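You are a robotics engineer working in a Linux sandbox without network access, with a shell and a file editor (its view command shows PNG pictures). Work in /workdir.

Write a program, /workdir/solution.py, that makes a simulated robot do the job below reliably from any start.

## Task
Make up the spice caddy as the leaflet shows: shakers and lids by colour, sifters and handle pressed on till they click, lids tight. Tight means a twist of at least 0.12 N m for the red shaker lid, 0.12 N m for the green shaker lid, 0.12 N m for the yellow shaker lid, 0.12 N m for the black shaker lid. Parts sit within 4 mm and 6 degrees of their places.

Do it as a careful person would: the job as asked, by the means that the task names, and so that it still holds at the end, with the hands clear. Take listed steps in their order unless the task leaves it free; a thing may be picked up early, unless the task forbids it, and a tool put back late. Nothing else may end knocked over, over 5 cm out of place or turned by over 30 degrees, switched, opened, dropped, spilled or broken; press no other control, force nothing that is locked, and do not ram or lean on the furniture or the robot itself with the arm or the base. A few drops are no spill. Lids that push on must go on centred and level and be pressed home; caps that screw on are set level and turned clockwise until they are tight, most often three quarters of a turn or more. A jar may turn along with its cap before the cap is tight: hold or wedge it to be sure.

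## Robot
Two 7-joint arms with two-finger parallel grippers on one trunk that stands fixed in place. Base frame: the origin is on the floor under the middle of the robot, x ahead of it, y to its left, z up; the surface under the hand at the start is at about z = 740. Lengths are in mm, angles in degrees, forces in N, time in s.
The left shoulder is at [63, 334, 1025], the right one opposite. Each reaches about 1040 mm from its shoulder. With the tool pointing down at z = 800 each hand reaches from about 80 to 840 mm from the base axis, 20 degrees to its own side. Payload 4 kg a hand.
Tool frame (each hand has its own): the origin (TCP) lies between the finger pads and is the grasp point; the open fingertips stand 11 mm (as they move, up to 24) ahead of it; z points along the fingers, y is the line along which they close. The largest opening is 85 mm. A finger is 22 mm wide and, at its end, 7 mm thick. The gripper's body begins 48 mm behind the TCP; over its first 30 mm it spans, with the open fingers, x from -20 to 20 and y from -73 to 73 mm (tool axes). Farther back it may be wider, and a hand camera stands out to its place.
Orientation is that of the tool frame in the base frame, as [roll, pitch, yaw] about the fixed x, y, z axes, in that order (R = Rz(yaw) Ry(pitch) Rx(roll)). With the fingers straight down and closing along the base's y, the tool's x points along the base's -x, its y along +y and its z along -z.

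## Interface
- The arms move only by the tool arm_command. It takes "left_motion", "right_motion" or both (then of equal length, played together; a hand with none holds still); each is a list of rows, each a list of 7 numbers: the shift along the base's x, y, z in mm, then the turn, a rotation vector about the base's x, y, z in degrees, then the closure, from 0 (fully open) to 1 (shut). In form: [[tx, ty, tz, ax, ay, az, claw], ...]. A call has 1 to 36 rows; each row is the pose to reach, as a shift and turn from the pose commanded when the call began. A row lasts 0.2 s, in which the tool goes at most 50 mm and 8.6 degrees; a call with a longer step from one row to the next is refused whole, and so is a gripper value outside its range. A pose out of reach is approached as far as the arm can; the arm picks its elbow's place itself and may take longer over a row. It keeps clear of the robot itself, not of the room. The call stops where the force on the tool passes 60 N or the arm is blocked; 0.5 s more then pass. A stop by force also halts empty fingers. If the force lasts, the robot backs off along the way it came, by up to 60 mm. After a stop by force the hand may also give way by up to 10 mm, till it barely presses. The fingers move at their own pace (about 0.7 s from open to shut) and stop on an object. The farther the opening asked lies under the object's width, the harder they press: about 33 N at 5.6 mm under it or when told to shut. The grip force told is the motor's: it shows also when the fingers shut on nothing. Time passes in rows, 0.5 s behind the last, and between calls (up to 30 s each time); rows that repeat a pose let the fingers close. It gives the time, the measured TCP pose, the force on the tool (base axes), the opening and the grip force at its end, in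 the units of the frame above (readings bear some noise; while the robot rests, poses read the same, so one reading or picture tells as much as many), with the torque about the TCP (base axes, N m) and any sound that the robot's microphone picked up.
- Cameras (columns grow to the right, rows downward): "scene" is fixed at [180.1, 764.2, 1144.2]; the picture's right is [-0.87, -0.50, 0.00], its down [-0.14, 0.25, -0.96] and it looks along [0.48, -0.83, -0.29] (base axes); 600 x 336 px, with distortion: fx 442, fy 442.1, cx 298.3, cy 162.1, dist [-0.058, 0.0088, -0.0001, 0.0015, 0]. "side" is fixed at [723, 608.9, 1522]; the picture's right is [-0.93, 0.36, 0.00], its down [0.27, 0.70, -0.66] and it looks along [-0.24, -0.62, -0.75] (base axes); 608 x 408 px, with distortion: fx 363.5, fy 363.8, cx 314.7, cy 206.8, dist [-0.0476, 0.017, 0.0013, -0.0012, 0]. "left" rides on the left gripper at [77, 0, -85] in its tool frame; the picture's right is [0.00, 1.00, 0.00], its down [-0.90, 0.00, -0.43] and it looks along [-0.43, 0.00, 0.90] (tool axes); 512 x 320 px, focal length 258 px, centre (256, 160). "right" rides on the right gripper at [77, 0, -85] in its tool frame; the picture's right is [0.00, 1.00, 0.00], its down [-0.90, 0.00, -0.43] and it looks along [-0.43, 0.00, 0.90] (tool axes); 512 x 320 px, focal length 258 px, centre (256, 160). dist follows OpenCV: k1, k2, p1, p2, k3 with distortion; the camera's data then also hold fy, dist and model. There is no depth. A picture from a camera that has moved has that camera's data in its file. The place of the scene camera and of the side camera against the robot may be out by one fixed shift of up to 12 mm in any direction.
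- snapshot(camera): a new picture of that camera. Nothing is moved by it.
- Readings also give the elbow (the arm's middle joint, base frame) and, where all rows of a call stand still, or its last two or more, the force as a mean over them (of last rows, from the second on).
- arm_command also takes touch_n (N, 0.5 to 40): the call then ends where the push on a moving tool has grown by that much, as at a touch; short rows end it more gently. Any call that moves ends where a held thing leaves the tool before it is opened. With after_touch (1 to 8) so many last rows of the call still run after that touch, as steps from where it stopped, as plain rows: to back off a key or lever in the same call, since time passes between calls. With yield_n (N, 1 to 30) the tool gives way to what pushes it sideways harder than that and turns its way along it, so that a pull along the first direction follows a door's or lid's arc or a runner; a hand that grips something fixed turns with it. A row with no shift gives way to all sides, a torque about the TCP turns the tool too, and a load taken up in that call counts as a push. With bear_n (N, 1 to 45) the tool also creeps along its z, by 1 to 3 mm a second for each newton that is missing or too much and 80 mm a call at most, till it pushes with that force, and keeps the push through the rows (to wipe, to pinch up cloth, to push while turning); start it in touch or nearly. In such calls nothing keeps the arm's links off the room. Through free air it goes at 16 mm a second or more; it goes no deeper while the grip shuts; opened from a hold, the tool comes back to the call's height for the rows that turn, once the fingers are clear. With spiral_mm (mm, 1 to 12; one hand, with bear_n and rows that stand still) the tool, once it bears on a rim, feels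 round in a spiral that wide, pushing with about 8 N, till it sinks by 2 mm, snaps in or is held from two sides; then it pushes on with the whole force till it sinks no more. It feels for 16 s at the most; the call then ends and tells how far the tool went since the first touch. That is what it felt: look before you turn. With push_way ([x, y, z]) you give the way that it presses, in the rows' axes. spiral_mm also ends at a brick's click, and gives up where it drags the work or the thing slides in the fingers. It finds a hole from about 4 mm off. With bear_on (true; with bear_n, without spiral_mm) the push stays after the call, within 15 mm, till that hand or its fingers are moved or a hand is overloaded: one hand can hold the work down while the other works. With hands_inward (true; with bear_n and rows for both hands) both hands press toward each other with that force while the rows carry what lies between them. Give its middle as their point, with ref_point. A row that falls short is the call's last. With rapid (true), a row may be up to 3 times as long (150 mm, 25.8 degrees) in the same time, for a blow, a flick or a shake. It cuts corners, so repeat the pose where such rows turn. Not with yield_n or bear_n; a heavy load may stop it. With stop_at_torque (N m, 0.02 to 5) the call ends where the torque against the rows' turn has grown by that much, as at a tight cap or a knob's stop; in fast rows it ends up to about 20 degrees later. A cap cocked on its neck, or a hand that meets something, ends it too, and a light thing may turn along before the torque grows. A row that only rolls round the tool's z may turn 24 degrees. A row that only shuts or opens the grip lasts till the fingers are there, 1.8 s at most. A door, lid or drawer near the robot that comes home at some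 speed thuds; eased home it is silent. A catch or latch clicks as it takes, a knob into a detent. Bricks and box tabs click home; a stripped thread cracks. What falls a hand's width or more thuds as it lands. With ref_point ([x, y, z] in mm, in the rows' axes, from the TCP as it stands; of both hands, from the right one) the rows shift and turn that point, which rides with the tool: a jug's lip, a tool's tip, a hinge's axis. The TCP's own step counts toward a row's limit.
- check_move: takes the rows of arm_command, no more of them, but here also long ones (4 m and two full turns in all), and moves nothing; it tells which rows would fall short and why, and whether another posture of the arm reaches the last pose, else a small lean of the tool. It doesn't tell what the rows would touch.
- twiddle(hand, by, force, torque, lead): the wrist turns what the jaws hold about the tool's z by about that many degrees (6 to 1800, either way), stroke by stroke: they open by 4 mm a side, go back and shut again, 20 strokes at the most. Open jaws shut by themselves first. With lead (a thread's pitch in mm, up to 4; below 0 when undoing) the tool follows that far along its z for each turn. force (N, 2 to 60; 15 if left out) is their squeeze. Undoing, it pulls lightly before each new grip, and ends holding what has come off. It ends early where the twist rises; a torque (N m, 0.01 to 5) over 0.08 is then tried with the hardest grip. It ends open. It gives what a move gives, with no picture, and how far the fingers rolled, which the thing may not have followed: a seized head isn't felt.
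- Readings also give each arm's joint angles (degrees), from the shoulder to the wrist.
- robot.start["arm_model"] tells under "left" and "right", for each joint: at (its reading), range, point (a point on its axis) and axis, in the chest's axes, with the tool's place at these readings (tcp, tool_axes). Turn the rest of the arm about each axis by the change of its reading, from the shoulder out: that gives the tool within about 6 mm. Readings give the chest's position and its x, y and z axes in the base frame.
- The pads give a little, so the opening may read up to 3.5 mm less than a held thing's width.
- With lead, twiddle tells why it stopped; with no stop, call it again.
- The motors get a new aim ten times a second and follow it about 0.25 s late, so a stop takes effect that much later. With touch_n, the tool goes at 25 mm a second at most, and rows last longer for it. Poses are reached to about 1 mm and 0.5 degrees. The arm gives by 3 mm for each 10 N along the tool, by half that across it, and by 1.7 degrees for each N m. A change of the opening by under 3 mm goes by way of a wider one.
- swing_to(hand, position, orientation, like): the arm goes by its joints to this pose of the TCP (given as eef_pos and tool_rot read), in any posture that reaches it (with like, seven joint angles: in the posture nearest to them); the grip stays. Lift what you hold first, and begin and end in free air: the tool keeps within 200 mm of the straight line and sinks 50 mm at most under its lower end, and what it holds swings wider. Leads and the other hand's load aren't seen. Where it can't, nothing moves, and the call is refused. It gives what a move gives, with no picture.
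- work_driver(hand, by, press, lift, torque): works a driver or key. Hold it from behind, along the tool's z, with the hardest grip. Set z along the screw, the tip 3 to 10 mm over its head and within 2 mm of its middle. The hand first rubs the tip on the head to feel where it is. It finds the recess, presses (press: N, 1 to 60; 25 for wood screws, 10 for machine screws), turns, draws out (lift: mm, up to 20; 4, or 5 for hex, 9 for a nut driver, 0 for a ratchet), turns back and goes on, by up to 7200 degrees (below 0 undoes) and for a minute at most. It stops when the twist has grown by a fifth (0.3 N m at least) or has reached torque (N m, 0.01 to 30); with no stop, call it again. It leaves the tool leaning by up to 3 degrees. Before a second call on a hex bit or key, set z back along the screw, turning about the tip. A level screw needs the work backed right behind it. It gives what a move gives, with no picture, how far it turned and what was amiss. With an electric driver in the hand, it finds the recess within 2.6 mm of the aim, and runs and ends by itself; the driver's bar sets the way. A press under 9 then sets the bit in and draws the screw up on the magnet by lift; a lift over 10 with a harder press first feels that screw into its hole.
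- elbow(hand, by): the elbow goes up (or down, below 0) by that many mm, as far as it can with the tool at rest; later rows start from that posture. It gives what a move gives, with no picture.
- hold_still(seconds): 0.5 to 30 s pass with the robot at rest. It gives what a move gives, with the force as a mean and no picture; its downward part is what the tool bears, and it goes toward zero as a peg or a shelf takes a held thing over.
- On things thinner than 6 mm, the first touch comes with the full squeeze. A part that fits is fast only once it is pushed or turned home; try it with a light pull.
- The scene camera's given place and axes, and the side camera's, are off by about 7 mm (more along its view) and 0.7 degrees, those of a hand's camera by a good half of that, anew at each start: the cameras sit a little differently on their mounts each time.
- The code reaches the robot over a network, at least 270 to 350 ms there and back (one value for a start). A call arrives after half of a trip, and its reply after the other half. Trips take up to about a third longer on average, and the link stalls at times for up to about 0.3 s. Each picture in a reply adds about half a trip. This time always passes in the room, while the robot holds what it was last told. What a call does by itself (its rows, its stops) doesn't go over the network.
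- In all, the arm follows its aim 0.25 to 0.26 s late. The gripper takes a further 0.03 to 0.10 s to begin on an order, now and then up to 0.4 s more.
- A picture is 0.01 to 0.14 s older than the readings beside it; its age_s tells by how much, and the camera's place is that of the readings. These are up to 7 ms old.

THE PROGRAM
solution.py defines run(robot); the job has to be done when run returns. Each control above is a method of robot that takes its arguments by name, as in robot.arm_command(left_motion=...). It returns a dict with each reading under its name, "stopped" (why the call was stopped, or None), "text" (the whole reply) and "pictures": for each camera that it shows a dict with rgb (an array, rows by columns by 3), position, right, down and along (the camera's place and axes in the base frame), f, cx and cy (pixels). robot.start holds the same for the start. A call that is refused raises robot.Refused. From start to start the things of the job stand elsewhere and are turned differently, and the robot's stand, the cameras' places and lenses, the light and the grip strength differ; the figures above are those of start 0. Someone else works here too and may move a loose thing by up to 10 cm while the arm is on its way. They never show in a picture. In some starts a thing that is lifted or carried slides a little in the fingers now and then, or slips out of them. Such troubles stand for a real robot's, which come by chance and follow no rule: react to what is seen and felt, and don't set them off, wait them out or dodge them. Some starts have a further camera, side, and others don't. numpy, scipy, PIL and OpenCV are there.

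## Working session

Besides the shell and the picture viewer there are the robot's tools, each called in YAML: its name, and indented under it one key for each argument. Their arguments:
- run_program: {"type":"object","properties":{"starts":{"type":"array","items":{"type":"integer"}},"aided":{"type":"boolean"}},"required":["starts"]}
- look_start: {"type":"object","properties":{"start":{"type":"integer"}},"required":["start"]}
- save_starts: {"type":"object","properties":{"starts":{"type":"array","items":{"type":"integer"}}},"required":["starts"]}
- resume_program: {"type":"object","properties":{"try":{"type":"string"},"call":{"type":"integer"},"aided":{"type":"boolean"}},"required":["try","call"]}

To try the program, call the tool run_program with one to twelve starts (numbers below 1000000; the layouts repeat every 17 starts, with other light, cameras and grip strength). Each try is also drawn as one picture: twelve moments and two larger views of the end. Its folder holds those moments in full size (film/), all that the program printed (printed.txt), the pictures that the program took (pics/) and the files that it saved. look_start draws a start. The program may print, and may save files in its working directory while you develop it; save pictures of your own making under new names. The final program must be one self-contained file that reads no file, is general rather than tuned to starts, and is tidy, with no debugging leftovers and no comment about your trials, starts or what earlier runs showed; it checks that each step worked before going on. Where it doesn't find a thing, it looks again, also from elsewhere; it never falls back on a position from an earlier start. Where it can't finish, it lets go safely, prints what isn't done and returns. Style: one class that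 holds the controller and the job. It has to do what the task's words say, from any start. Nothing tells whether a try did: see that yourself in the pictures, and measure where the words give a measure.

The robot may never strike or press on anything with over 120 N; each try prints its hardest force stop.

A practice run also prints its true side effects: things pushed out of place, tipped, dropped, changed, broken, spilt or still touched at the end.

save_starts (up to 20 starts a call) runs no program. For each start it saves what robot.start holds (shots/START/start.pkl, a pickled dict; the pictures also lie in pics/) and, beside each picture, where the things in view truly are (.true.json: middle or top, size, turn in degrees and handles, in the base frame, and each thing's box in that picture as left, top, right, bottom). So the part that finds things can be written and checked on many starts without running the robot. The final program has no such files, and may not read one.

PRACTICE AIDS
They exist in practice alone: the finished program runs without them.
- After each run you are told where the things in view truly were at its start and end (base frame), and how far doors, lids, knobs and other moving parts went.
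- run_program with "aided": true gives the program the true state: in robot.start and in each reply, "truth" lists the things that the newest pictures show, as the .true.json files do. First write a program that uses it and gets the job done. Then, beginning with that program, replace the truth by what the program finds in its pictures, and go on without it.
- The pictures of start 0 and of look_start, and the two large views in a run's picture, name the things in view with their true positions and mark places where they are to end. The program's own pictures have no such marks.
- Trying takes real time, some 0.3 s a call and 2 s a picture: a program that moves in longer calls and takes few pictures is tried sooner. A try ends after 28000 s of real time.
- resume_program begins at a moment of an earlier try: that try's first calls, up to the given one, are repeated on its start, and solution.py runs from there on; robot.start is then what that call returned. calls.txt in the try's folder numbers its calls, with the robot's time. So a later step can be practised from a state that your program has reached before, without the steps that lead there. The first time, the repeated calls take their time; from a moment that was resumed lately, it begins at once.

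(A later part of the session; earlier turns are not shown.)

```bash
cd /workdir && cat src/a_head.py src/b_geo.py
```

```text
"""Makes up the spice caddy: shakers, sifters, lids, then the handle.

Lengths are in mm, angles in degrees, forces in N. Everything is found with the
two hand cameras, which are first calibrated against the caddy's top face.
"""
from types import SimpleNamespace as Record

import cv2
import numpy as np
from scipy import ndimage
from scipy.spatial.transform import Rotation

X, Y, UP = np.eye(3)
TABLE = 740.0
TRAY_FLOOR, TRAY_RIM = 4.0, 12.0
CADDY_HALF, CADDY_HEIGHT = 90.0, 34.0
POCKETS = {"red": (-46, 46), "green": (-46, -46), "yellow": (46, 46), "black": (46, -46)}
TRAY_HALVES = {"long": (95, 160), "square": (100, 100)}
HEIGHT = {"caddy": CADDY_HEIGHT, "tray": TRAY_RIM, "shaker": 88.0, "sifter": 11.0, "lid": 25.0, "handle": 145.0}
SPICE_LEVEL = 60.0
CAPS = ("sifter", "lid")
SEAT = {"shaker": 8.0, "sifter": 88.5, "lid": 78.5, "handle": 12.0}  # of a fitted part's foot, over the table
BLOCK_PLACE, BLOCK_HALF, BLOCK_HEIGHT = 115.0, 20.0, 28.0  # the handle's stand on the long tray
RADIUS = {"shaker": 23.0, "sifter": 19.0, "lid": 23.5, "handle": 15.0}

SIDE = {"left": 1, "right": -1}
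SHOULDER = {hand: np.array([60, 330 * side, 1025.0]) for hand, side in SIDE.items()}
UPPER_ARM, FOREARM, WRIST_TO_TCP = 420.8, 314.5, 309.5
WIDE = 85.0
CAMERA_PLACE = np.array([77.0, 0, -85])
CAMERA_AXES = Rotation.from_euler("zy", (90, -25.4), degrees=True).as_matrix()

# Turned parts, as (radius, height over the foot).
PROFILE = {
    "sifter": np.array([(18.9, 0), (18.9, 10.6)], float),
    "lid": np.array([(23.3, 0), (23.3, 24.6)], float),
    "handle": np.array([(5.7, 0), (5.7, 21.9), (11.1, 22), (11, 26.3), (7.8, 34.8), (7.8, 108), (13.7, 116.3),
                        (14.8, 120.5), (14.8, 132), (14.5, 138), (7.5, 144.5), (0, 145)], float),
}

# Colours as (log red/green, log green/blue, log brightness) over the table's: mean and spread.
SHADES = {
    "table": ((0, 0, -0.1), (0.06, 0.11, 0.7)),
    "wood": ((0.14, 0.02, -0.5), (0.05, 0.12, 0.4)),
    "steel": ((-0.17, -0.32, 0.2), (0.07, 0.09, 0.9)),
    "white": ((-0.18, -0.31, 0.55), (0.06, 0.08, 0.3)),
    "red": ((0.85, -0.22, -0.6), (0.3, 0.15, 0.6)),
    "green": ((-0.68, 0.22, -0.65), (0.2, 0.2, 0.6)),
    "yellow": ((0.02, 0.75, -0.3), (0.1, 0.25, 0.6)),
    "black": ((-0.15, -0.34, -1.1), (0.08, 0.1, 0.45)),
    "red spice": ((0.45, -0.13, -0.75), (0.2, 0.12, 0.4)),
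    "green spice": ((-0.25, 0.04, -0.62), (0.07, 0.1, 0.35)),
    "yellow spice": ((-0.12, -0.05, -0.1), (0.045, 0.09, 0.35)),
    "black spice": ((-0.11, -0.21, -0.95), (0.06, 0.08, 0.3)),
}

BELIEF = {"shaker": 0.3, "sifter": 0.42, "lid": 0.38, "handle": 0.25}  # the least rating of a thing that is there
NUDGES = np.array([(0, 0, 0), (0, 0, 0), (1.2, 0, 0), (-1.2, 0, 0), (0, 1, 0), (0, -1, 0), (2.4, 0, 0), (-2.4, 0, 0)])

# The plan of the table that searches and free-room maps are laid out on.
CELL = 2.0
PLAN = np.stack(np.meshgrid(np.arange(250, 1000, CELL), np.arange(-760, 760, CELL), indexing="ij"), -1)


# ---------------------------------------------------------------- geometry

def unit(v):
    v = np.asarray(v, float)
    return v / np.maximum(np.linalg.norm(v, axis=-1, keepdims=True), 1e-9)


def spin(rotvec):
    return Rotation.from_rotvec(rotvec, degrees=True).as_matrix()


def rotvec(rot):
    return Rotation.from_matrix(rot).as_rotvec(degrees=True)


def heading(v):
    return np.degrees(np.arctan2(v[1], v[0]))


def wrap(angle, period=360.0):
    return (angle + period / 2) % period - period / 2


def swing(a, b):
    """The shortest turn that takes direction a to direction b, as a rotation vector."""
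    axis = np.cross(a, b)
    return unit(axis) * np.degrees(np.arctan2(np.linalg.norm(axis), np.dot(a, b)))


def lattice(*axes):
    return np.stack(np.meshgrid(*axes, indexing="ij"), -1).reshape(-1, len(axes)).astype(float)


def circle(radius, z, n, centre=(0, 0)):
    """Points and tangents of a level circle."""
    a = np.arange(n) * 2 * np.pi / n
    out = np.stack([np.cos(a), np.sin(a), 0 * a], 1)
    return out * radius + [*centre, z], np.cross(UP, out)


def rectangle(half_x, half_y, z, n, centre=(0, 0), share=0.88):
    """Points and tangents of a level rectangle, without its corners."""
    t, one = ((np.arange(n) + 0.5) / n * 2 - 1) * share, np.ones(n)
    sides = np.concatenate([np.stack(s, 1) for s in ((t, -one), (one, t), (-t, one), (-one, -t))])
    points = np.c_[sides * (half_x, half_y) + centre, np.full(4 * n, z)]
    return points, np.repeat([X, Y, -X, -Y], n, 0)


def joined(parts):
    return tuple(np.concatenate(column) for column in zip(*parts))


def thing(kind, colour, pos, rot=np.eye(3)):
    """A thing's frame lies in the middle of its foot, with z along its height."""
    return Record(kind=kind, colour=colour, pos=np.array(pos, float), rot=rot, support=0.0, rating=0.0)


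def placed(item, points):
    return item.pos + np.asarray(points, float) @ item.rot.T


def moved(item, pos, rot, **changes):
    return Record(**{**vars(item), "pos": pos, "rot": rot, **changes})


def middle(item):
    return placed(item, UP * HEIGHT[item.kind] / 2)


def lies(item):
    return abs(item.rot[2, 2]) < 0.7


def hull(item):
    """Points that enclose a thing."""
    if item.kind == "shaker":
        return placed(item, lattice((-23, 23), (-23, 23), (0, HEIGHT["shaker"])))
    if item.kind == "tray":
        return placed(item, lattice(*np.outer(TRAY_HALVES[item.colour], (-1, 1)), (0, TRAY_RIM)))
    if item.kind == "caddy":
        return placed(item, lattice((-CADDY_HALF, CADDY_HALF), (-CADDY_HALF, CADDY_HALF), (0, CADDY_HEIGHT)))
    return placed(item, np.concatenate([circle(r, z, 12)[0] for r, z in PROFILE[item.kind]]))
```

```bash
cd /workdir && cat src/c_vis.py
```

```text
# ---------------------------------------------------------------- outlines

def caddy_outline():
    parts = [rectangle(89.8, 89.8, CADDY_HEIGHT, 16), rectangle(6.2, 6.2, CADDY_HEIGHT, 3)]
    for x, y in POCKETS.values():
        parts.append(rectangle(24.2, 24.2, CADDY_HEIGHT, 8, (x, y)))
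        parts.append(rectangle(6.55, 24.05, CADDY_HEIGHT, 6, (np.sign(x) * 80.6, y)))
    return joined(parts)


def shaker_outline(eye):
    """The top of the spice, and the label of each face that the eye sees."""
    parts = [rectangle(20.9, 20.9, SPICE_LEVEL, 9, share=0.75)]
    for quarter in range(4):
        face = spin(UP * 90 * quarter)
        if unit(eye - face @ (23, 0, 45)) @ face[:, 0] > 0.2:
            points, tangents = rectangle(11.45, 17.8, 23.2, 6)
            upright = face @ spin(Y * 90)
            parts.append((points @ upright.T + UP * 45.3, tangents @ upright.T))
    return joined(parts)


def turned_outline(kind, eye):
    """The silhouette and the sharp rims of a turned part, as far as the eye sees them."""
    radii, heights = PROFILE[kind].T
    length = np.r_[0, np.cumsum(np.hypot(np.diff(radii), np.diff(heights)))]
    along = np.arange(1.5, length[-1] - 1, 0.25)
    r, z = (ndimage.gaussian_filter1d(np.interp(along, length, v), 5, mode="nearest") for v in (radii, heights))
    outward, upward = unit(np.c_[np.gradient(z), -np.gradient(r)]).T
    grazing = (outward * r + upward * (z - eye[2])) / np.maximum(outward * np.hypot(*eye[:2]), 1e-6)
    seen = abs(grazing) < 1
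    parts = []
    for side in (-1, 1):
        a = np.radians(heading(eye)) + side * np.arccos(grazing[seen])
        out = np.c_[np.cos(a), np.sin(a), 0 * a]
        points = out * r[seen, None] + UP * z[seen, None]
        normals = out * outward[seen, None] + UP * upward[seen, None]
        rays = unit(points - eye)
        walked = np.cumsum(np.linalg.norm(np.diff(rays, axis=0, prepend=rays[:1]), axis=1))
        evenly = np.unique((walked * np.linalg.norm(eye) // 3), return_index=True)[1][1:]
        parts.append((points[evenly], unit(np.cross(normals, rays))[evenly]))
    rims = (0, 2) if kind == "handle" else (0, -1)
    parts += [circle(radii[i], heights[i], int(2 * radii[i])) for i in rims]
    points, tangents = joined(parts)
    rays = points[:, None] + unit(eye - points)[:, None] * np.arange(2, 130, 2.0)[:, None]
    inside = np.hypot(rays[..., 0], rays[..., 1]) < np.interp(rays[..., 2], heights, radii, 0, 0) - 0.4
    free = ~inside.any(1)
    return points[free], tangents[free]


def outline(item, eye):
    """Edge points and their tangents in the thing's own frame; eye is given in that frame too."""
    if item.kind == "caddy":
        return caddy_outline()
    if item.kind == "tray":
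        return rectangle(*np.subtract(TRAY_HALVES[item.colour], 1), TRAY_RIM - 2, 20)
    if item.kind == "shaker":
        return shaker_outline(eye)
    return turned_outline(item.kind, eye)


# ---------------------------------------------------------------- pictures

def project(view, points):
    local = (points - view.pos) @ view.axes
    return local[..., :2] / np.maximum(local[..., 2:], 1) * view.f + view.centre


def sample(image, pixels, how=cv2.INTER_LINEAR):
    pixels = np.atleast_2d(pixels[..., 0]).astype(np.float32), np.atleast_2d(pixels[..., 1]).astype(np.float32)
    return cv2.remap(image, *pixels, how)


def blot(mask, view, points):
    if ((points - view.pos) @ view.axes[:, 2]).min() > 5:
        cv2.fillConvexPoly(mask, cv2.convexHull(project(view, points).round().astype(np.int32)), 0)


def mounted(view, mount):
    """The view with its camera at the given place on the hand: a shift and a turn from the nominal one."""
    pos = view.tcp + view.tool @ (CAMERA_PLACE + mount[:3])
    return Record(**{**vars(view), "pos": pos, "axes": view.tool @ spin(mount[3:]) @ CAMERA_AXES})


def make_view(picture, hand, tcp, tool, opening, mount):
    """A hand camera's picture with its pose, its colours, the run of its edges and a mask against the fingers."""
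    image = cv2.GaussianBlur(picture["rgb"].astype(np.float32), (0, 0), 0.7)
    log = np.log(image + 6)
    tones = np.dstack([log[..., 0] - log[..., 1], log[..., 1] - log[..., 2], log.mean(2)])
    gain = 32 / (image.mean(2, keepdims=True) + 30)
    dx, dy = (gain * cv2.Sobel(image, cv2.CV_32F, *order) for order in ((1, 0), (0, 1)))
    grain = np.dstack([(dx * dx - dy * dy).sum(2), 2 * (dx * dy).sum(2)])
    grain /= (dx * dx + dy * dy).sum(2, keepdims=True) + 250
    view = mounted(Record(hand=hand, tcp=tcp, tool=tool, image=image, tones=tones, grain=grain, f=picture["f"],
                          centre=np.array([picture["cx"], picture["cy"]]),
                          clear=np.ones(image.shape[:2], np.uint8)), mount)
    half, tip = opening / 2, tip_lead(opening)
    for side in (-1, 1):
        blot(view.clear, view, tcp + lattice((-13, 13), side * (half + np.r_[-1, 16]), (tip + 2, tip - 40)) @ tool.T)
        blot(view.clear, view, tcp + lattice((-21, 21), side * (half + np.r_[0, 36]), (tip - 34, -45)) @ tool.T)
    return view


def plan_points(z):
    return np.dstack([PLAN, np.full(PLAN.shape[:2], z)])


def table_tone(views):
    """The table's colour as a camera shows it: the commonest warm tone under it."""
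    points = plan_points(TABLE)[60:260:3, 100:-100:3]
    tones = np.concatenate([sample(v.tones, project(v, points))[sample(v.clear, project(v, points), 0) > 0]
                            for v in views])
    warm = tones[tones[:, 1] > np.percentile(tones[:, 1], 60) - 0.1]
    return np.median(warm, 0).astype(np.float32)


def likeness(view, shade):
    """How well each pixel matches a shade, from 0 to 1; "spot" is for small dark holes."""
    if shade == "spot":
        dips = cv2.morphologyEx(view.tones[..., 2], cv2.MORPH_BLACKHAT, np.ones((9, 9), np.uint8))
        return np.clip(dips * 3, 0, 1)
    mean, spread = np.float32(SHADES[shade])
    match = np.exp(-0.5 * (((view.tones - mean) / spread) ** 2).sum(2))
    return match / (match + likeness(view, "table") + 0.15) if shade == "wood" else match


def plan_layers(views, shade, z):
    """Each view's likeness laid on the level plane at z, and how well that view sees each cell."""
    points = plan_points(z)
    layers, weights = [], []
    for view in views:
        pixels = project(view, points)
        layers.append(sample(likeness(view, shade), pixels))
        ray = points - view.pos
        weights.append(sample(view.clear, pixels, cv2.INTER_NEAREST) * (ray[..., 2] ** 2 / (ray ** 2).sum(2)) ** 2)
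    return np.array(layers), np.array(weights)


def pattern(item):
    """A thing's look from above, as level sets of points in its frame: (shade, points, weight)."""
    def rings(z, *radii):
        return np.concatenate([circle(r, z, int(r) + 4)[0] for r in radii])

    colour = item.colour
    if item.kind == "caddy":
        marks = [(c, lattice(np.sign(x) * np.array([78, 83]), y + np.arange(-18, 19, 6), [CADDY_HEIGHT]), 0.2)
                 for c, (x, y) in POCKETS.items()]
        return marks + [("wood", lattice(np.arange(-80, 81, 10), (-15, 15), [CADDY_HEIGHT]), 0.2)]
    if item.kind == "tray":
        half = np.array(TRAY_HALVES[colour])
        inside, rim, outside = (rectangle(*half + step, 10, 20)[0] for step in (-14, -3, 3))
        return [("steel", inside, 0.3), ("table", rim, -0.8), ("table", outside, 0.8)]
    if item.kind == "shaker":
        spice = colour + " spice"
        return [(spice, rings(SPICE_LEVEL, 4, 10, 16), 0.9), (spice, rings(SPICE_LEVEL, 34), -0.5),
                (colour, rings(45, 22, 25), 0.4), (colour, rings(45, 40), -0.4)]
    if item.kind == "sifter":
        return [("white", rings(11, 5, 15, 16), 0.4), ("spot", rings(11, 1, 9, 10, 11), 1.5),
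                ("spot", rings(11, 15), -1)]
    if item.kind == "lid":
        return [(colour, rings(25, 6, 14, 20), 1), (colour, rings(25, 28, 34), -0.7)]
    if lies(item):
        shaft = np.arange(26, 140, 5)
        return [("wood", lattice([0], (-5, 0, 5), shaft), 1), ("wood", lattice([0], (-19, 19), shaft), -0.5)]
    return [("wood", rings(z, *radii), weight) for z in (45, 85, 125) for radii, weight in (((2, 5), 0.33), ((26,), -0.2))]


def resemblance(views, item):
    """How well the colours at a thing's place match its pattern."""
    total = 0.0
    for shade, points, weight in pattern(item):
        pixels = [project(view, placed(item, points)) for view in views]
        values = np.concatenate([sample(likeness(v, shade), p)[sample(v.clear, p, cv2.INTER_NEAREST) > 0]
                                 for v, p in zip(views, pixels)])
        total += weight * values.sum() / max(len(values), 3)
    return total


def candidates(views, item, yaws, allowed, count):
    """The thing at those places and turns on the plan where its pattern matches best."""
    parts = [(shade, placed(item, points), weight) for shade, points, weight in pattern(item)]
    maps = {}
    for shade, z in {(shade, round(points[0, 2])) for shade, points, _ in parts}:
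        layers, weights = plan_layers(views, shade, z)
        maps[shade, z] = np.float32((layers * weights).sum(0) / (weights.sum(0) + 0.02))
    scores = np.zeros((len(yaws), *allowed.shape), np.float32)
    for score, yaw in zip(scores, yaws):
        for shade, points, weight in parts:
            cells = np.round((points @ spin(UP * yaw).T)[:, :2] / CELL).astype(int)
            reach = abs(cells).max()
            kernel = np.zeros((2 * reach + 1,) * 2, np.float32)
            np.add.at(kernel, tuple((cells + reach).T), weight / len(cells))
            score += cv2.filter2D(maps[shade, round(points[0, 2])], -1, kernel, borderType=cv2.BORDER_CONSTANT)
    best = scores.max(0) * allowed
    peaks = np.argwhere((best == ndimage.maximum_filter(best, 11)) & (best > 0.15))
    found = []
    for i, j in sorted(peaks, key=lambda peak: -best[tuple(peak)])[:count]:
        turn = spin(UP * yaws[scores[:, i, j].argmax()])
        found.append(moved(item, turn @ item.pos + [*PLAN[i, j], 0], turn @ item.rot))
    return found


def edge_offsets(view, pixels, tangents, reach):
    """Along each point's normal: how far off the picture's edge lies, and how clear it is."""
    normals = tangents[:, ::-1] * (-1, 1)
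    steps = np.arange(-reach - 1.5, reach + 1.51, 0.5)
    lines = pixels[:, None] + steps[:, None] * normals[:, None]
    profile = sum(sample(view.image, lines + k * tangents[:, None]) for k in (-1, 0, 1)) / 3
    slope = np.linalg.norm(profile[:, 2:] - profile[:, :-2], axis=2) * 130 / (profile[:, 1:-1].mean(2) + 30)
    before, here, after, steps = slope[:, :-2], slope[:, 1:-1], slope[:, 2:], steps[2:-2]
    peak = (here >= after) & (here > before)
    pick = np.arange(len(lines)), np.argmax(peak * np.sqrt(here) * np.exp(-0.7 * (steps / reach) ** 2), 1)
    bend = np.minimum(before[pick] - 2 * here[pick] + after[pick], -1e-6)
    offsets = steps[pick[1]] + 0.25 * np.clip((before[pick] - after[pick]) / bend, -2, 2)
    usable = sample(view.clear, lines, cv2.INTER_NEAREST).min(1) > 0
    return normals, offsets, peak[pick] * np.clip((here[pick] - 2) / 8, 0, 1), usable


def fit(views, item, spread, reach, axes=np.eye(3), pivot=None, mount=None):
    """Lays a thing's outline on the edges in the views and returns the thing as it fits.

    The thing may shift along and turn about the given axes, each by about its spread.
    With a mount, the camera's place on the hand is fitted as well. The result's support
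    is the share of the outline that lies on an edge.
    """
    pivot = item.pos if pivot is None else pivot
    spread = np.maximum(spread if mount is None else [*spread, 8, 8, 12, 1, 1, 1], 1e-3)

    def posed(x):
        turn = spin(axes @ x[3:6])
        return moved(item, pivot + turn @ (item.pos - pivot) + axes @ x[:3], turn @ item.rot)

    def traced(view, x, points):
        return project(view if mount is None else mounted(view, mount + x[6:]), placed(posed(x), points))

    x = np.zeros(len(spread))
    for width in np.geomspace(reach, 1.5, 7):
        rows = []
        for view in views:
            now = posed(x)
            points, tangents = outline(item, (view.pos - now.pos) @ now.rot)
            pixels = traced(view, x, points)
            normals, offsets, clarity, usable = edge_offsets(
                view, pixels, unit(traced(view, x, points + 0.1 * tangents) - pixels), width)
            slopes = np.stack([((traced(view, x + step, points) - pixels) * normals).sum(1) / 0.05
                               for step in np.eye(len(x)) * 0.05], 1)
            rows.append((slopes[usable], offsets[usable], clarity[usable]))
        slopes, offsets, clarity = joined(rows)
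        step = np.zeros(len(x))
        for share in (0.6, 0.3, 0.2, 0.2):
            weights = clarity / (1 + ((offsets - slopes @ step) / max(share * width, 0.35)) ** 2)
            step = np.linalg.solve(slopes.T @ (slopes * weights[:, None]) + np.diag(spread ** -2.0),
                                   slopes.T @ (weights * offsets) - x / spread ** 2)
        x = x + step
    found = posed(x)
    found.support = (clarity * (abs(offsets - slopes @ step) < 0.8)).sum() / max(len(offsets), 30)
    found.mount = None if mount is None else mount + x[6:]
    return found


def seeing(views, item):
    """Those of the views that show the thing's middle."""
    return [v for v in views if sample(v.clear, project(v, middle(item)), cv2.INTER_NEAREST).any()]


def masked(views, blockers):
    """The views without the pixels that the given things cover."""
    views = [Record(**{**vars(view), "clear": view.clear.copy()}) for view in views]
    for view in views:
        for blocker in blockers:
            blot(view.clear, view, hull(blocker))
    return views


def sweep(views, poses, shifts):
    """Tries a thing in each of its poses at each shift; returns it where most of its outline runs along edges."""
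    scores = np.zeros((len(poses), len(shifts)))
    for score, item in zip(scores, poses):
        count = 30
        for view in views:
            points, tangents = outline(item, (view.pos - item.pos) @ item.rot)
            run = project(view, placed(item, points + tangents)) - project(view, placed(item, points))
            doubled = 2 * np.arctan2(run[:, 1], run[:, 0])
            pixels = project(view, placed(item, points) + shifts[:, None])
            usable = sample(view.clear, pixels, cv2.INTER_NEAREST)
            score -= ((sample(view.grain, pixels) * np.c_[np.cos(doubled), np.sin(doubled)]).sum(2) * usable).sum(1)
            count = count + usable.sum(1)
        score /= count
    pose, shift = np.unravel_index(scores.argmax(), scores.shape)
    return moved(poses[pose], poses[pose].pos + shifts[shift], poses[pose].rot)


def turned(item, turn, pivot):
    return moved(item, pivot + spin(turn) @ (item.pos - pivot), spin(turn) @ item.rot)


def rated(views, item):
    return moved(item, item.pos, item.rot, rating=item.support * np.sqrt(max(resemblance(views, item), 0)))


def settle(views, guess, doubt=10.0, rise=2.0, blockers=()):
    """Fits and rates a thing at rest whose place is in doubt by so much, and its height by rise."""
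    views = masked(seeing(views, guess), blockers)
    if not views:
        return moved(guess, guess.pos, guess.rot, support=0.0, rating=0.0)
    steps = np.linspace(-doubt, doubt, 2 * int(min(doubt, 12) / 1.2) + 1)
    shifts, yaws, spread = lattice(steps, steps, [0]), [0], (3, 3, rise, 0, 0, 0)
    if guess.kind in ("caddy", "tray"):
        yaws, spread = np.arange(-4, 5) * doubt / 10, (3, 3, 0, 0, 0, 2)
    elif guess.kind == "shaker":
        yaws, spread = range(-45, 45, 5), (3, 3, rise, 0, 0, 4)
    elif lies(guess):
        yaws, spread = range(-9, 10, 3), (4, 4, 4, 5, 5, 3)
        shifts = lattice(2.5 * steps, steps, [0]) @ spin(UP * heading(guess.rot[:, 2])).T
    elif guess.kind == "handle":
        spread = (3, 3, rise, 1, 1, 0)
    start = sweep(views, [turned(guess, UP * yaw, middle(guess)) for yaw in yaws], shifts)
    return rated(views, fit(views, start, spread, 4.0, pivot=middle(start)))


def search(views, kind, colour, allowed, count=3):
    """Likely things of one kind within the allowed cells of the plan, the best first."""
    yaws = {"caddy": range(0, 360, 5), "tray": range(0, 180, 3)}.get(kind, [0])
    foot = TABLE if kind in ("caddy", "tray") else TABLE + (7 if kind == "handle" else 2)
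    guesses = candidates(views, thing(kind, colour, (0, 0, foot)), yaws, allowed, count)
    if kind == "handle":
        half = HEIGHT[kind] / 2
        for guess in candidates(views, thing(kind, colour, (-half, 0, TABLE + 19), spin(Y * 90)),
                                range(0, 180, 6), allowed, count):
            guesses += [guess, turned(guess, UP * 180, placed(guess, UP * (half + 10)))]
    doubt = 3.0 if kind == "tray" else 10.0
    return sorted((settle(views, guess, doubt) for guess in guesses), key=lambda found: -found.rating)


def with_block(views, tray):
    """The long tray, turned so that its block is at the end where the views show wood."""
    def wood(turn):
        top = placed(turn, lattice((-14, 14), np.array([-14, 14]) - BLOCK_PLACE, [BLOCK_HEIGHT]))
        return sum((sample(likeness(v, "wood"), project(v, top)) * sample(v.clear, project(v, top))).sum() for v in views)

    return max(tray, turned(tray, UP * 180, tray.pos), key=wood)


def in_hand(view, guess):
    """Fits and rates a held thing, which may have slid or pivoted between the pads."""
    _, closing, along = view.tool.T
    pinch = view.tcp + along * np.clip((middle(guess) - view.tcp) @ along, 0, 18 if guess.kind in CAPS else 0)
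    steps = np.arange(-9, 9.1, 0.75)
    shifts = lattice(steps, [0], steps) @ view.tool.T
    start = sweep([view], [turned(guess, closing * angle, pinch) for angle in range(-12, 13, 3)], shifts)
    fits = [fit([view], pose, (1.5, 0.6, 1.0, 0.2, 1.0, 0.2), 4.0, view.tool, pinch) for pose in (guess, start)]
    return rated([view], fits[int(fits[1].support > fits[0].support + 0.1)])


def footprint(item, margin):
    """The cells of the plan under a thing, with a margin round it."""
    mask = np.zeros(PLAN.shape[:2], np.uint8)
    cells = ((hull(item)[:, :2] - PLAN[0, 0]) / CELL).round().astype(np.int32)
    cv2.fillConvexPoly(mask, cv2.convexHull(cells[:, ::-1].copy()), 1)
    return cv2.distanceTransform(1 - mask, cv2.DIST_L2, 5) * CELL <= margin


def surroundings(views, known):
    """For each cell of the plan: how deep it lies in what stands round the work; below 0 on free table."""
    layers, weights = plan_layers(views, "table", TABLE)
    bare = ndimage.binary_opening((layers * (weights > 0.02)).max(0) > 0.25, iterations=3)
    for item in known:
        bare |= footprint(item, 14)
    core = ndimage.distance_transform_edt(~bare) * CELL > 40
    free = ndimage.distance_transform_edt(~core) * CELL > 40
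    labels, _ = ndimage.label(free)
    free = ndimage.binary_fill_holes(labels == np.bincount(labels[free]).argmax())
    return (ndimage.distance_transform_edt(~free) - ndimage.distance_transform_edt(free)) * CELL
```

```bash
cd /workdir && cat src/d_arm.py src/z_dev.py build.sh lg.sh
```

```text
# ---------------------------------------------------------------- arms and free room

def down(yaw, lean=0.0):
    """The tool pointing down; a lean tips the fingers toward the side that the camera is not on."""
    return spin(UP * yaw) @ spin(Y * -lean) @ np.diag([-1.0, 1, -1])


def posture(hand, pos, rot):
    """With the elbow up: the distance from shoulder to wrist, and the wrist's bend and roll."""
    wrist = pos - WRIST_TO_TCP * rot[:, 2] - SHOULDER[hand]
    distance, line = np.linalg.norm(wrist), unit(wrist)
    along = (UPPER_ARM ** 2 - FOREARM ** 2 + distance ** 2) / (2 * distance)
    elbow = line * along + unit(UP - line * line[2]) * np.sqrt(max(UPPER_ARM ** 2 - along ** 2, 0))
    forearm = unit(wrist - elbow)
    hinge = np.cross(forearm, rot[:, 2]) @ rot
    return distance, np.linalg.norm(swing(forearm, rot[:, 2])), heading((-hinge[1], -hinge[0]))


def reachable(hand, pos, rot, stretch=714.0):
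    """Whether the arm takes this pose in comfort, and stays under the shelf over the back of the table."""
    distance, bend, roll = posture(hand, pos, rot)
    wrist = pos - WRIST_TO_TCP * rot[:, 2]
    return 300 < distance < stretch and bend < 108 and abs(roll) < 155 and (wrist[0] < 640 or wrist[2] < 1255)


def within_reach(hand, target, height, rot):
    """A pose that points at the target from so high above it, leaning as much as the reach asks for."""
    for lean in range(0, 46, 3):
        turn = spin(unit(np.cross(target - SHOULDER[hand], UP)) * lean)
        pos = target - turn @ rot[:, 2] * height / abs(turn @ rot[:, 2])[2]
        if reachable(hand, pos, turn @ rot):
            return pos, turn @ rot
    return None


def tip_lead(opening):
    """How far the fingertips stand ahead of the TCP."""
    return 10.6 + 57 * (np.sqrt(1 - ((opening / 2 - 5) / 57) ** 2) - 0.753)


def hand_points(opening):
    """Points on the fingers, the gripper's body and the camera, in the tool frame."""
    half, tip, knuckle = opening / 2, tip_lead(opening), 53 + 0.235 * opening
    pads = [lattice((-11, -4, 4, 11), np.outer((-1, 1), (half, half + 4, half + 8 + back / 6)).ravel(), [tip - back])
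            for back in (0, 7, 15, 26, 38)]
    knuckles = lattice((-18, 0, 18), np.outer((-1, 1), np.linspace(half + 4, knuckle, 5)).ravel(), tip - np.r_[42, 65, 90])
    body = [circle(38 + h / 40, -h, 12)[0] for h in (90, 130, 200, 290)]
    return np.concatenate([*pads, knuckles, *body, lattice((-20, 0, 20), (-20, 0, 20), [-48]),
                           lattice((-55, -40), (-25, 0, 25), (-78, -122)), lattice((62, 81, 100), (-15, 15), (-80, -118)),
                           lattice((50, 80), (-46, -15, 15, 46), (-130, -168))])


def solids(item):
    """A thing as prisms in its own frame: (centre, half sizes, radius of the upright edges)."""
    def drum(radius, low, high):
        return (0, 0, (low + high) / 2), (radius, radius, (high - low) / 2), radius

    if item.kind == "caddy":
        return [((0, 0, CADDY_HEIGHT / 2), (CADDY_HALF, CADDY_HALF, CADDY_HEIGHT / 2), 0)]
    if item.kind == "shaker":
        return [((0, 0, 35), (23, 23, 35), 3), drum(21, 70, HEIGHT["shaker"])]
    if item.kind == "handle":
        return [drum(6, 0, 22), drum(11, 22, 31), drum(8, 31, 112), drum(15, 112, HEIGHT["handle"])]
    if item.kind == "tray":
        (x, y), z = TRAY_HALVES[item.colour], TRAY_RIM / 2
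        rims = [part for s in (-1, 1) for part in (((s * (x - 3), 0, z), (3, y, z), 0), ((0, s * (y - 3), z), (x, 3, z), 0))]
        block = (0, -BLOCK_PLACE, BLOCK_HEIGHT / 2), (BLOCK_HALF, BLOCK_HALF, BLOCK_HEIGHT / 2), 0
        return rims + [block] * (item.colour == "long")
    return [drum(RADIUS[item.kind], 0, HEIGHT[item.kind])]


def gaps(points, items):
    """Each point's distance from the nearest of the things; below 0 inside one."""
    def outside(a, b):
        return np.hypot(np.maximum(a, 0), np.maximum(b, 0)) + np.minimum(np.maximum(a, b), 0)

    least = np.full(points.shape[:-1], 1000.0)
    for item in items:
        local = (points - item.pos) @ item.rot
        for centre, half, radius in solids(item):
            over = abs(local - centre) - half
            least = np.minimum(least, outside(outside(over[..., 0] + radius, over[..., 1] + radius) - radius, over[..., 2]))
    return least


def on_plan(plan, points):
    cells = np.moveaxis((points[..., :2] - PLAN[0, 0]) / CELL, -1, 0)
    return ndimage.map_coordinates(plan, cells, order=1, mode="nearest")


# ================= development only
import pickle, os, time, traceback
_LOG = open("log.txt", "w"); _REPLIES = []; _M = [None]
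def _r(a, n=1): return np.round(np.asarray(a, float), n).tolist()
def _log(*a):
    print(round(_M[0].state.get("t", 0)), len(_REPLIES), *a, file=_LOG, flush=True)
def _d(t): return f"{t.kind} {t.colour} {_r(t.pos)} z{_r(t.rot[:, 2], 3)} y{heading(t.rot[:, 0]):.1f} s{t.support:.2f} r{t.rating:.2f}"
class _Robot:
    def __init__(s, robot, script=()):
        s.r, s.Refused, s.script = robot, robot.Refused, list(script)
        s.start = s.script.pop(0)[2] if s.script else robot.start
        _REPLIES.append(("start", None, s.start))
    def __getattr__(s, name):
        def call(**k):
            if s.script:
                was, _, o = s.script.pop(0); assert was == name, (was, name, len(_REPLIES))
                if isinstance(o, str): _REPLIES.append((name, k, o)); raise s.Refused(o)
            else:
                try: o = getattr(s.r, name)(**k)
                except s.Refused as e: _REPLIES.append((name, k, str(e))); _log("REFUSED", name, e); raise
            _REPLIES.append((name, k, o))
            if name != "snapshot":
                h = k.get("hand") or ("left" if "left_motion" in k else "right")
                x = {a: b for a, b in k.items() if "motion" not in a and a != "hand"}
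                txt = [l[:150] for l in o["text"].split("\n") if any(w in l for w in ("heard", "stopped", "went", "rolled"))]
                print(" ", round(o["t"]), len(_REPLIES), name[:5], h[0], _r(o[h + "_eef_pos"]), _r(o[h + "_tool_rot"]), "F", _r(o[h + "_contact_force"]), "T", o[h + "_ft_torque"][2], "w", o[h + "_grip_width"], x or "", *txt, file=_LOG, flush=True)
            return o
        return call
def _wrap(name, show):
    f = globals()[name]
    def g(*a, **k):
        o = f(*a, **k); show(o, *a, **k); return o
    globals()[name] = g
_wrap("in_hand", lambda o, v, g: _log("in_hand", _d(o), "tool", _r((o.pos - v.tcp) @ v.tool), "d", _r((o.pos - g.pos) @ v.tool), _r(rotvec(o.rot @ g.rot.T) @ v.tool)))
_wrap("settle", lambda o, v, g, doubt=10, *a, **k: doubt < 10 and g.kind != "tray" and _log("settle", _d(o), "d", _r(o.pos - g.pos), _r(rotvec(o.rot @ g.rot.T)[2])))
def _wrapm(name, show):
    f = getattr(CaddyMaker, name)
    def g(s, *a, **k):
        if name.startswith(("fit_", "bring_c", "find_", "set_d", "recover")): _log("==", name, *[x for x in a if isinstance(x, str)])
        o = f(s, *a, **k); show(o, s, *a); return o
    g.__name__ = name; setattr(CaddyMaker, name, g)
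for _n in ("fit_shaker", "fit_sifter", "fit_lid", "fit_handle", "bring_caddy_near", "find_again", "set_down", "recover"): _wrapm(_n, lambda *a: None)
_wrapm("survey", lambda o, s: [_log("found", _d(t)) for t in s.things()] + [_log("mounts", _r(list(s.mount.values()), 2))])
_wrapm("plan_grasp", lambda o, s, h, t: _log("plan", t.kind, _r(o.pos), f"yaw {heading(o.rot[:, 1]) - 90:.0f} lean {np.degrees(np.arccos(min(1, -o.rot[2, 2]))):.0f} open {o.opening} room {o.room:.1f} worth {o.worth:.1f}"))
_wrapm("caddy_route", lambda o, s: _log("route", o))
def run(robot, script=()):
    if os.path.exists("/workdir/resume.txt") and not script:
        f, n = open("/workdir/resume.txt").read().split(); script = pickle.load(open(f, "rb"))[:int(n) + 1]
    t0 = time.time(); m = _M[0] = CaddyMaker(_Robot(robot, script))
    try: m.run()
    except Exception: print(traceback.format_exc()[-600:])
    pickle.dump(_REPLIES, open("replies.pkl", "wb"))
    print("fitted", len(m.fitted), "t", m.state["t"], "calls", len(_REPLIES), "real", round(time.time() - t0))
cd /workdir/src; if [ "$1" = final ]; then cat a_head.py b_geo.py c_vis.py d_arm.py e_job.py > ../solution.py; else cat a_head.py b_geo.py c_vis.py d_arm.py e_job.py z_dev.py > ../solution.py; fi; cd ..; python3 -m py_compile solution.py && wc -l solution.py
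# lg.sh run from to  (call numbers)
awk -v a=$2 -v b=$3 '$2>=a && $2<=b' runs/$1/log.txt | sed -e 's/, /,/g' -e "s/{'touch_n': \([0-9.]*\)}/tn\1/" -e 's/stopped in row \([0-9]*\) ([a-z ]*): the force on the tool changed.*/TOUCH\1/' -e 's/stopped in row \([0-9]*\) ([a-z ]*): the held thing left.*/LEFT\1/' -e 's/arm_c //' -e 's/^  //' -e 's/\.0\([],]\)/\1/g' -e 's/-0\([],]\)/0\1/g' | cut -c1-${4:-150}
```

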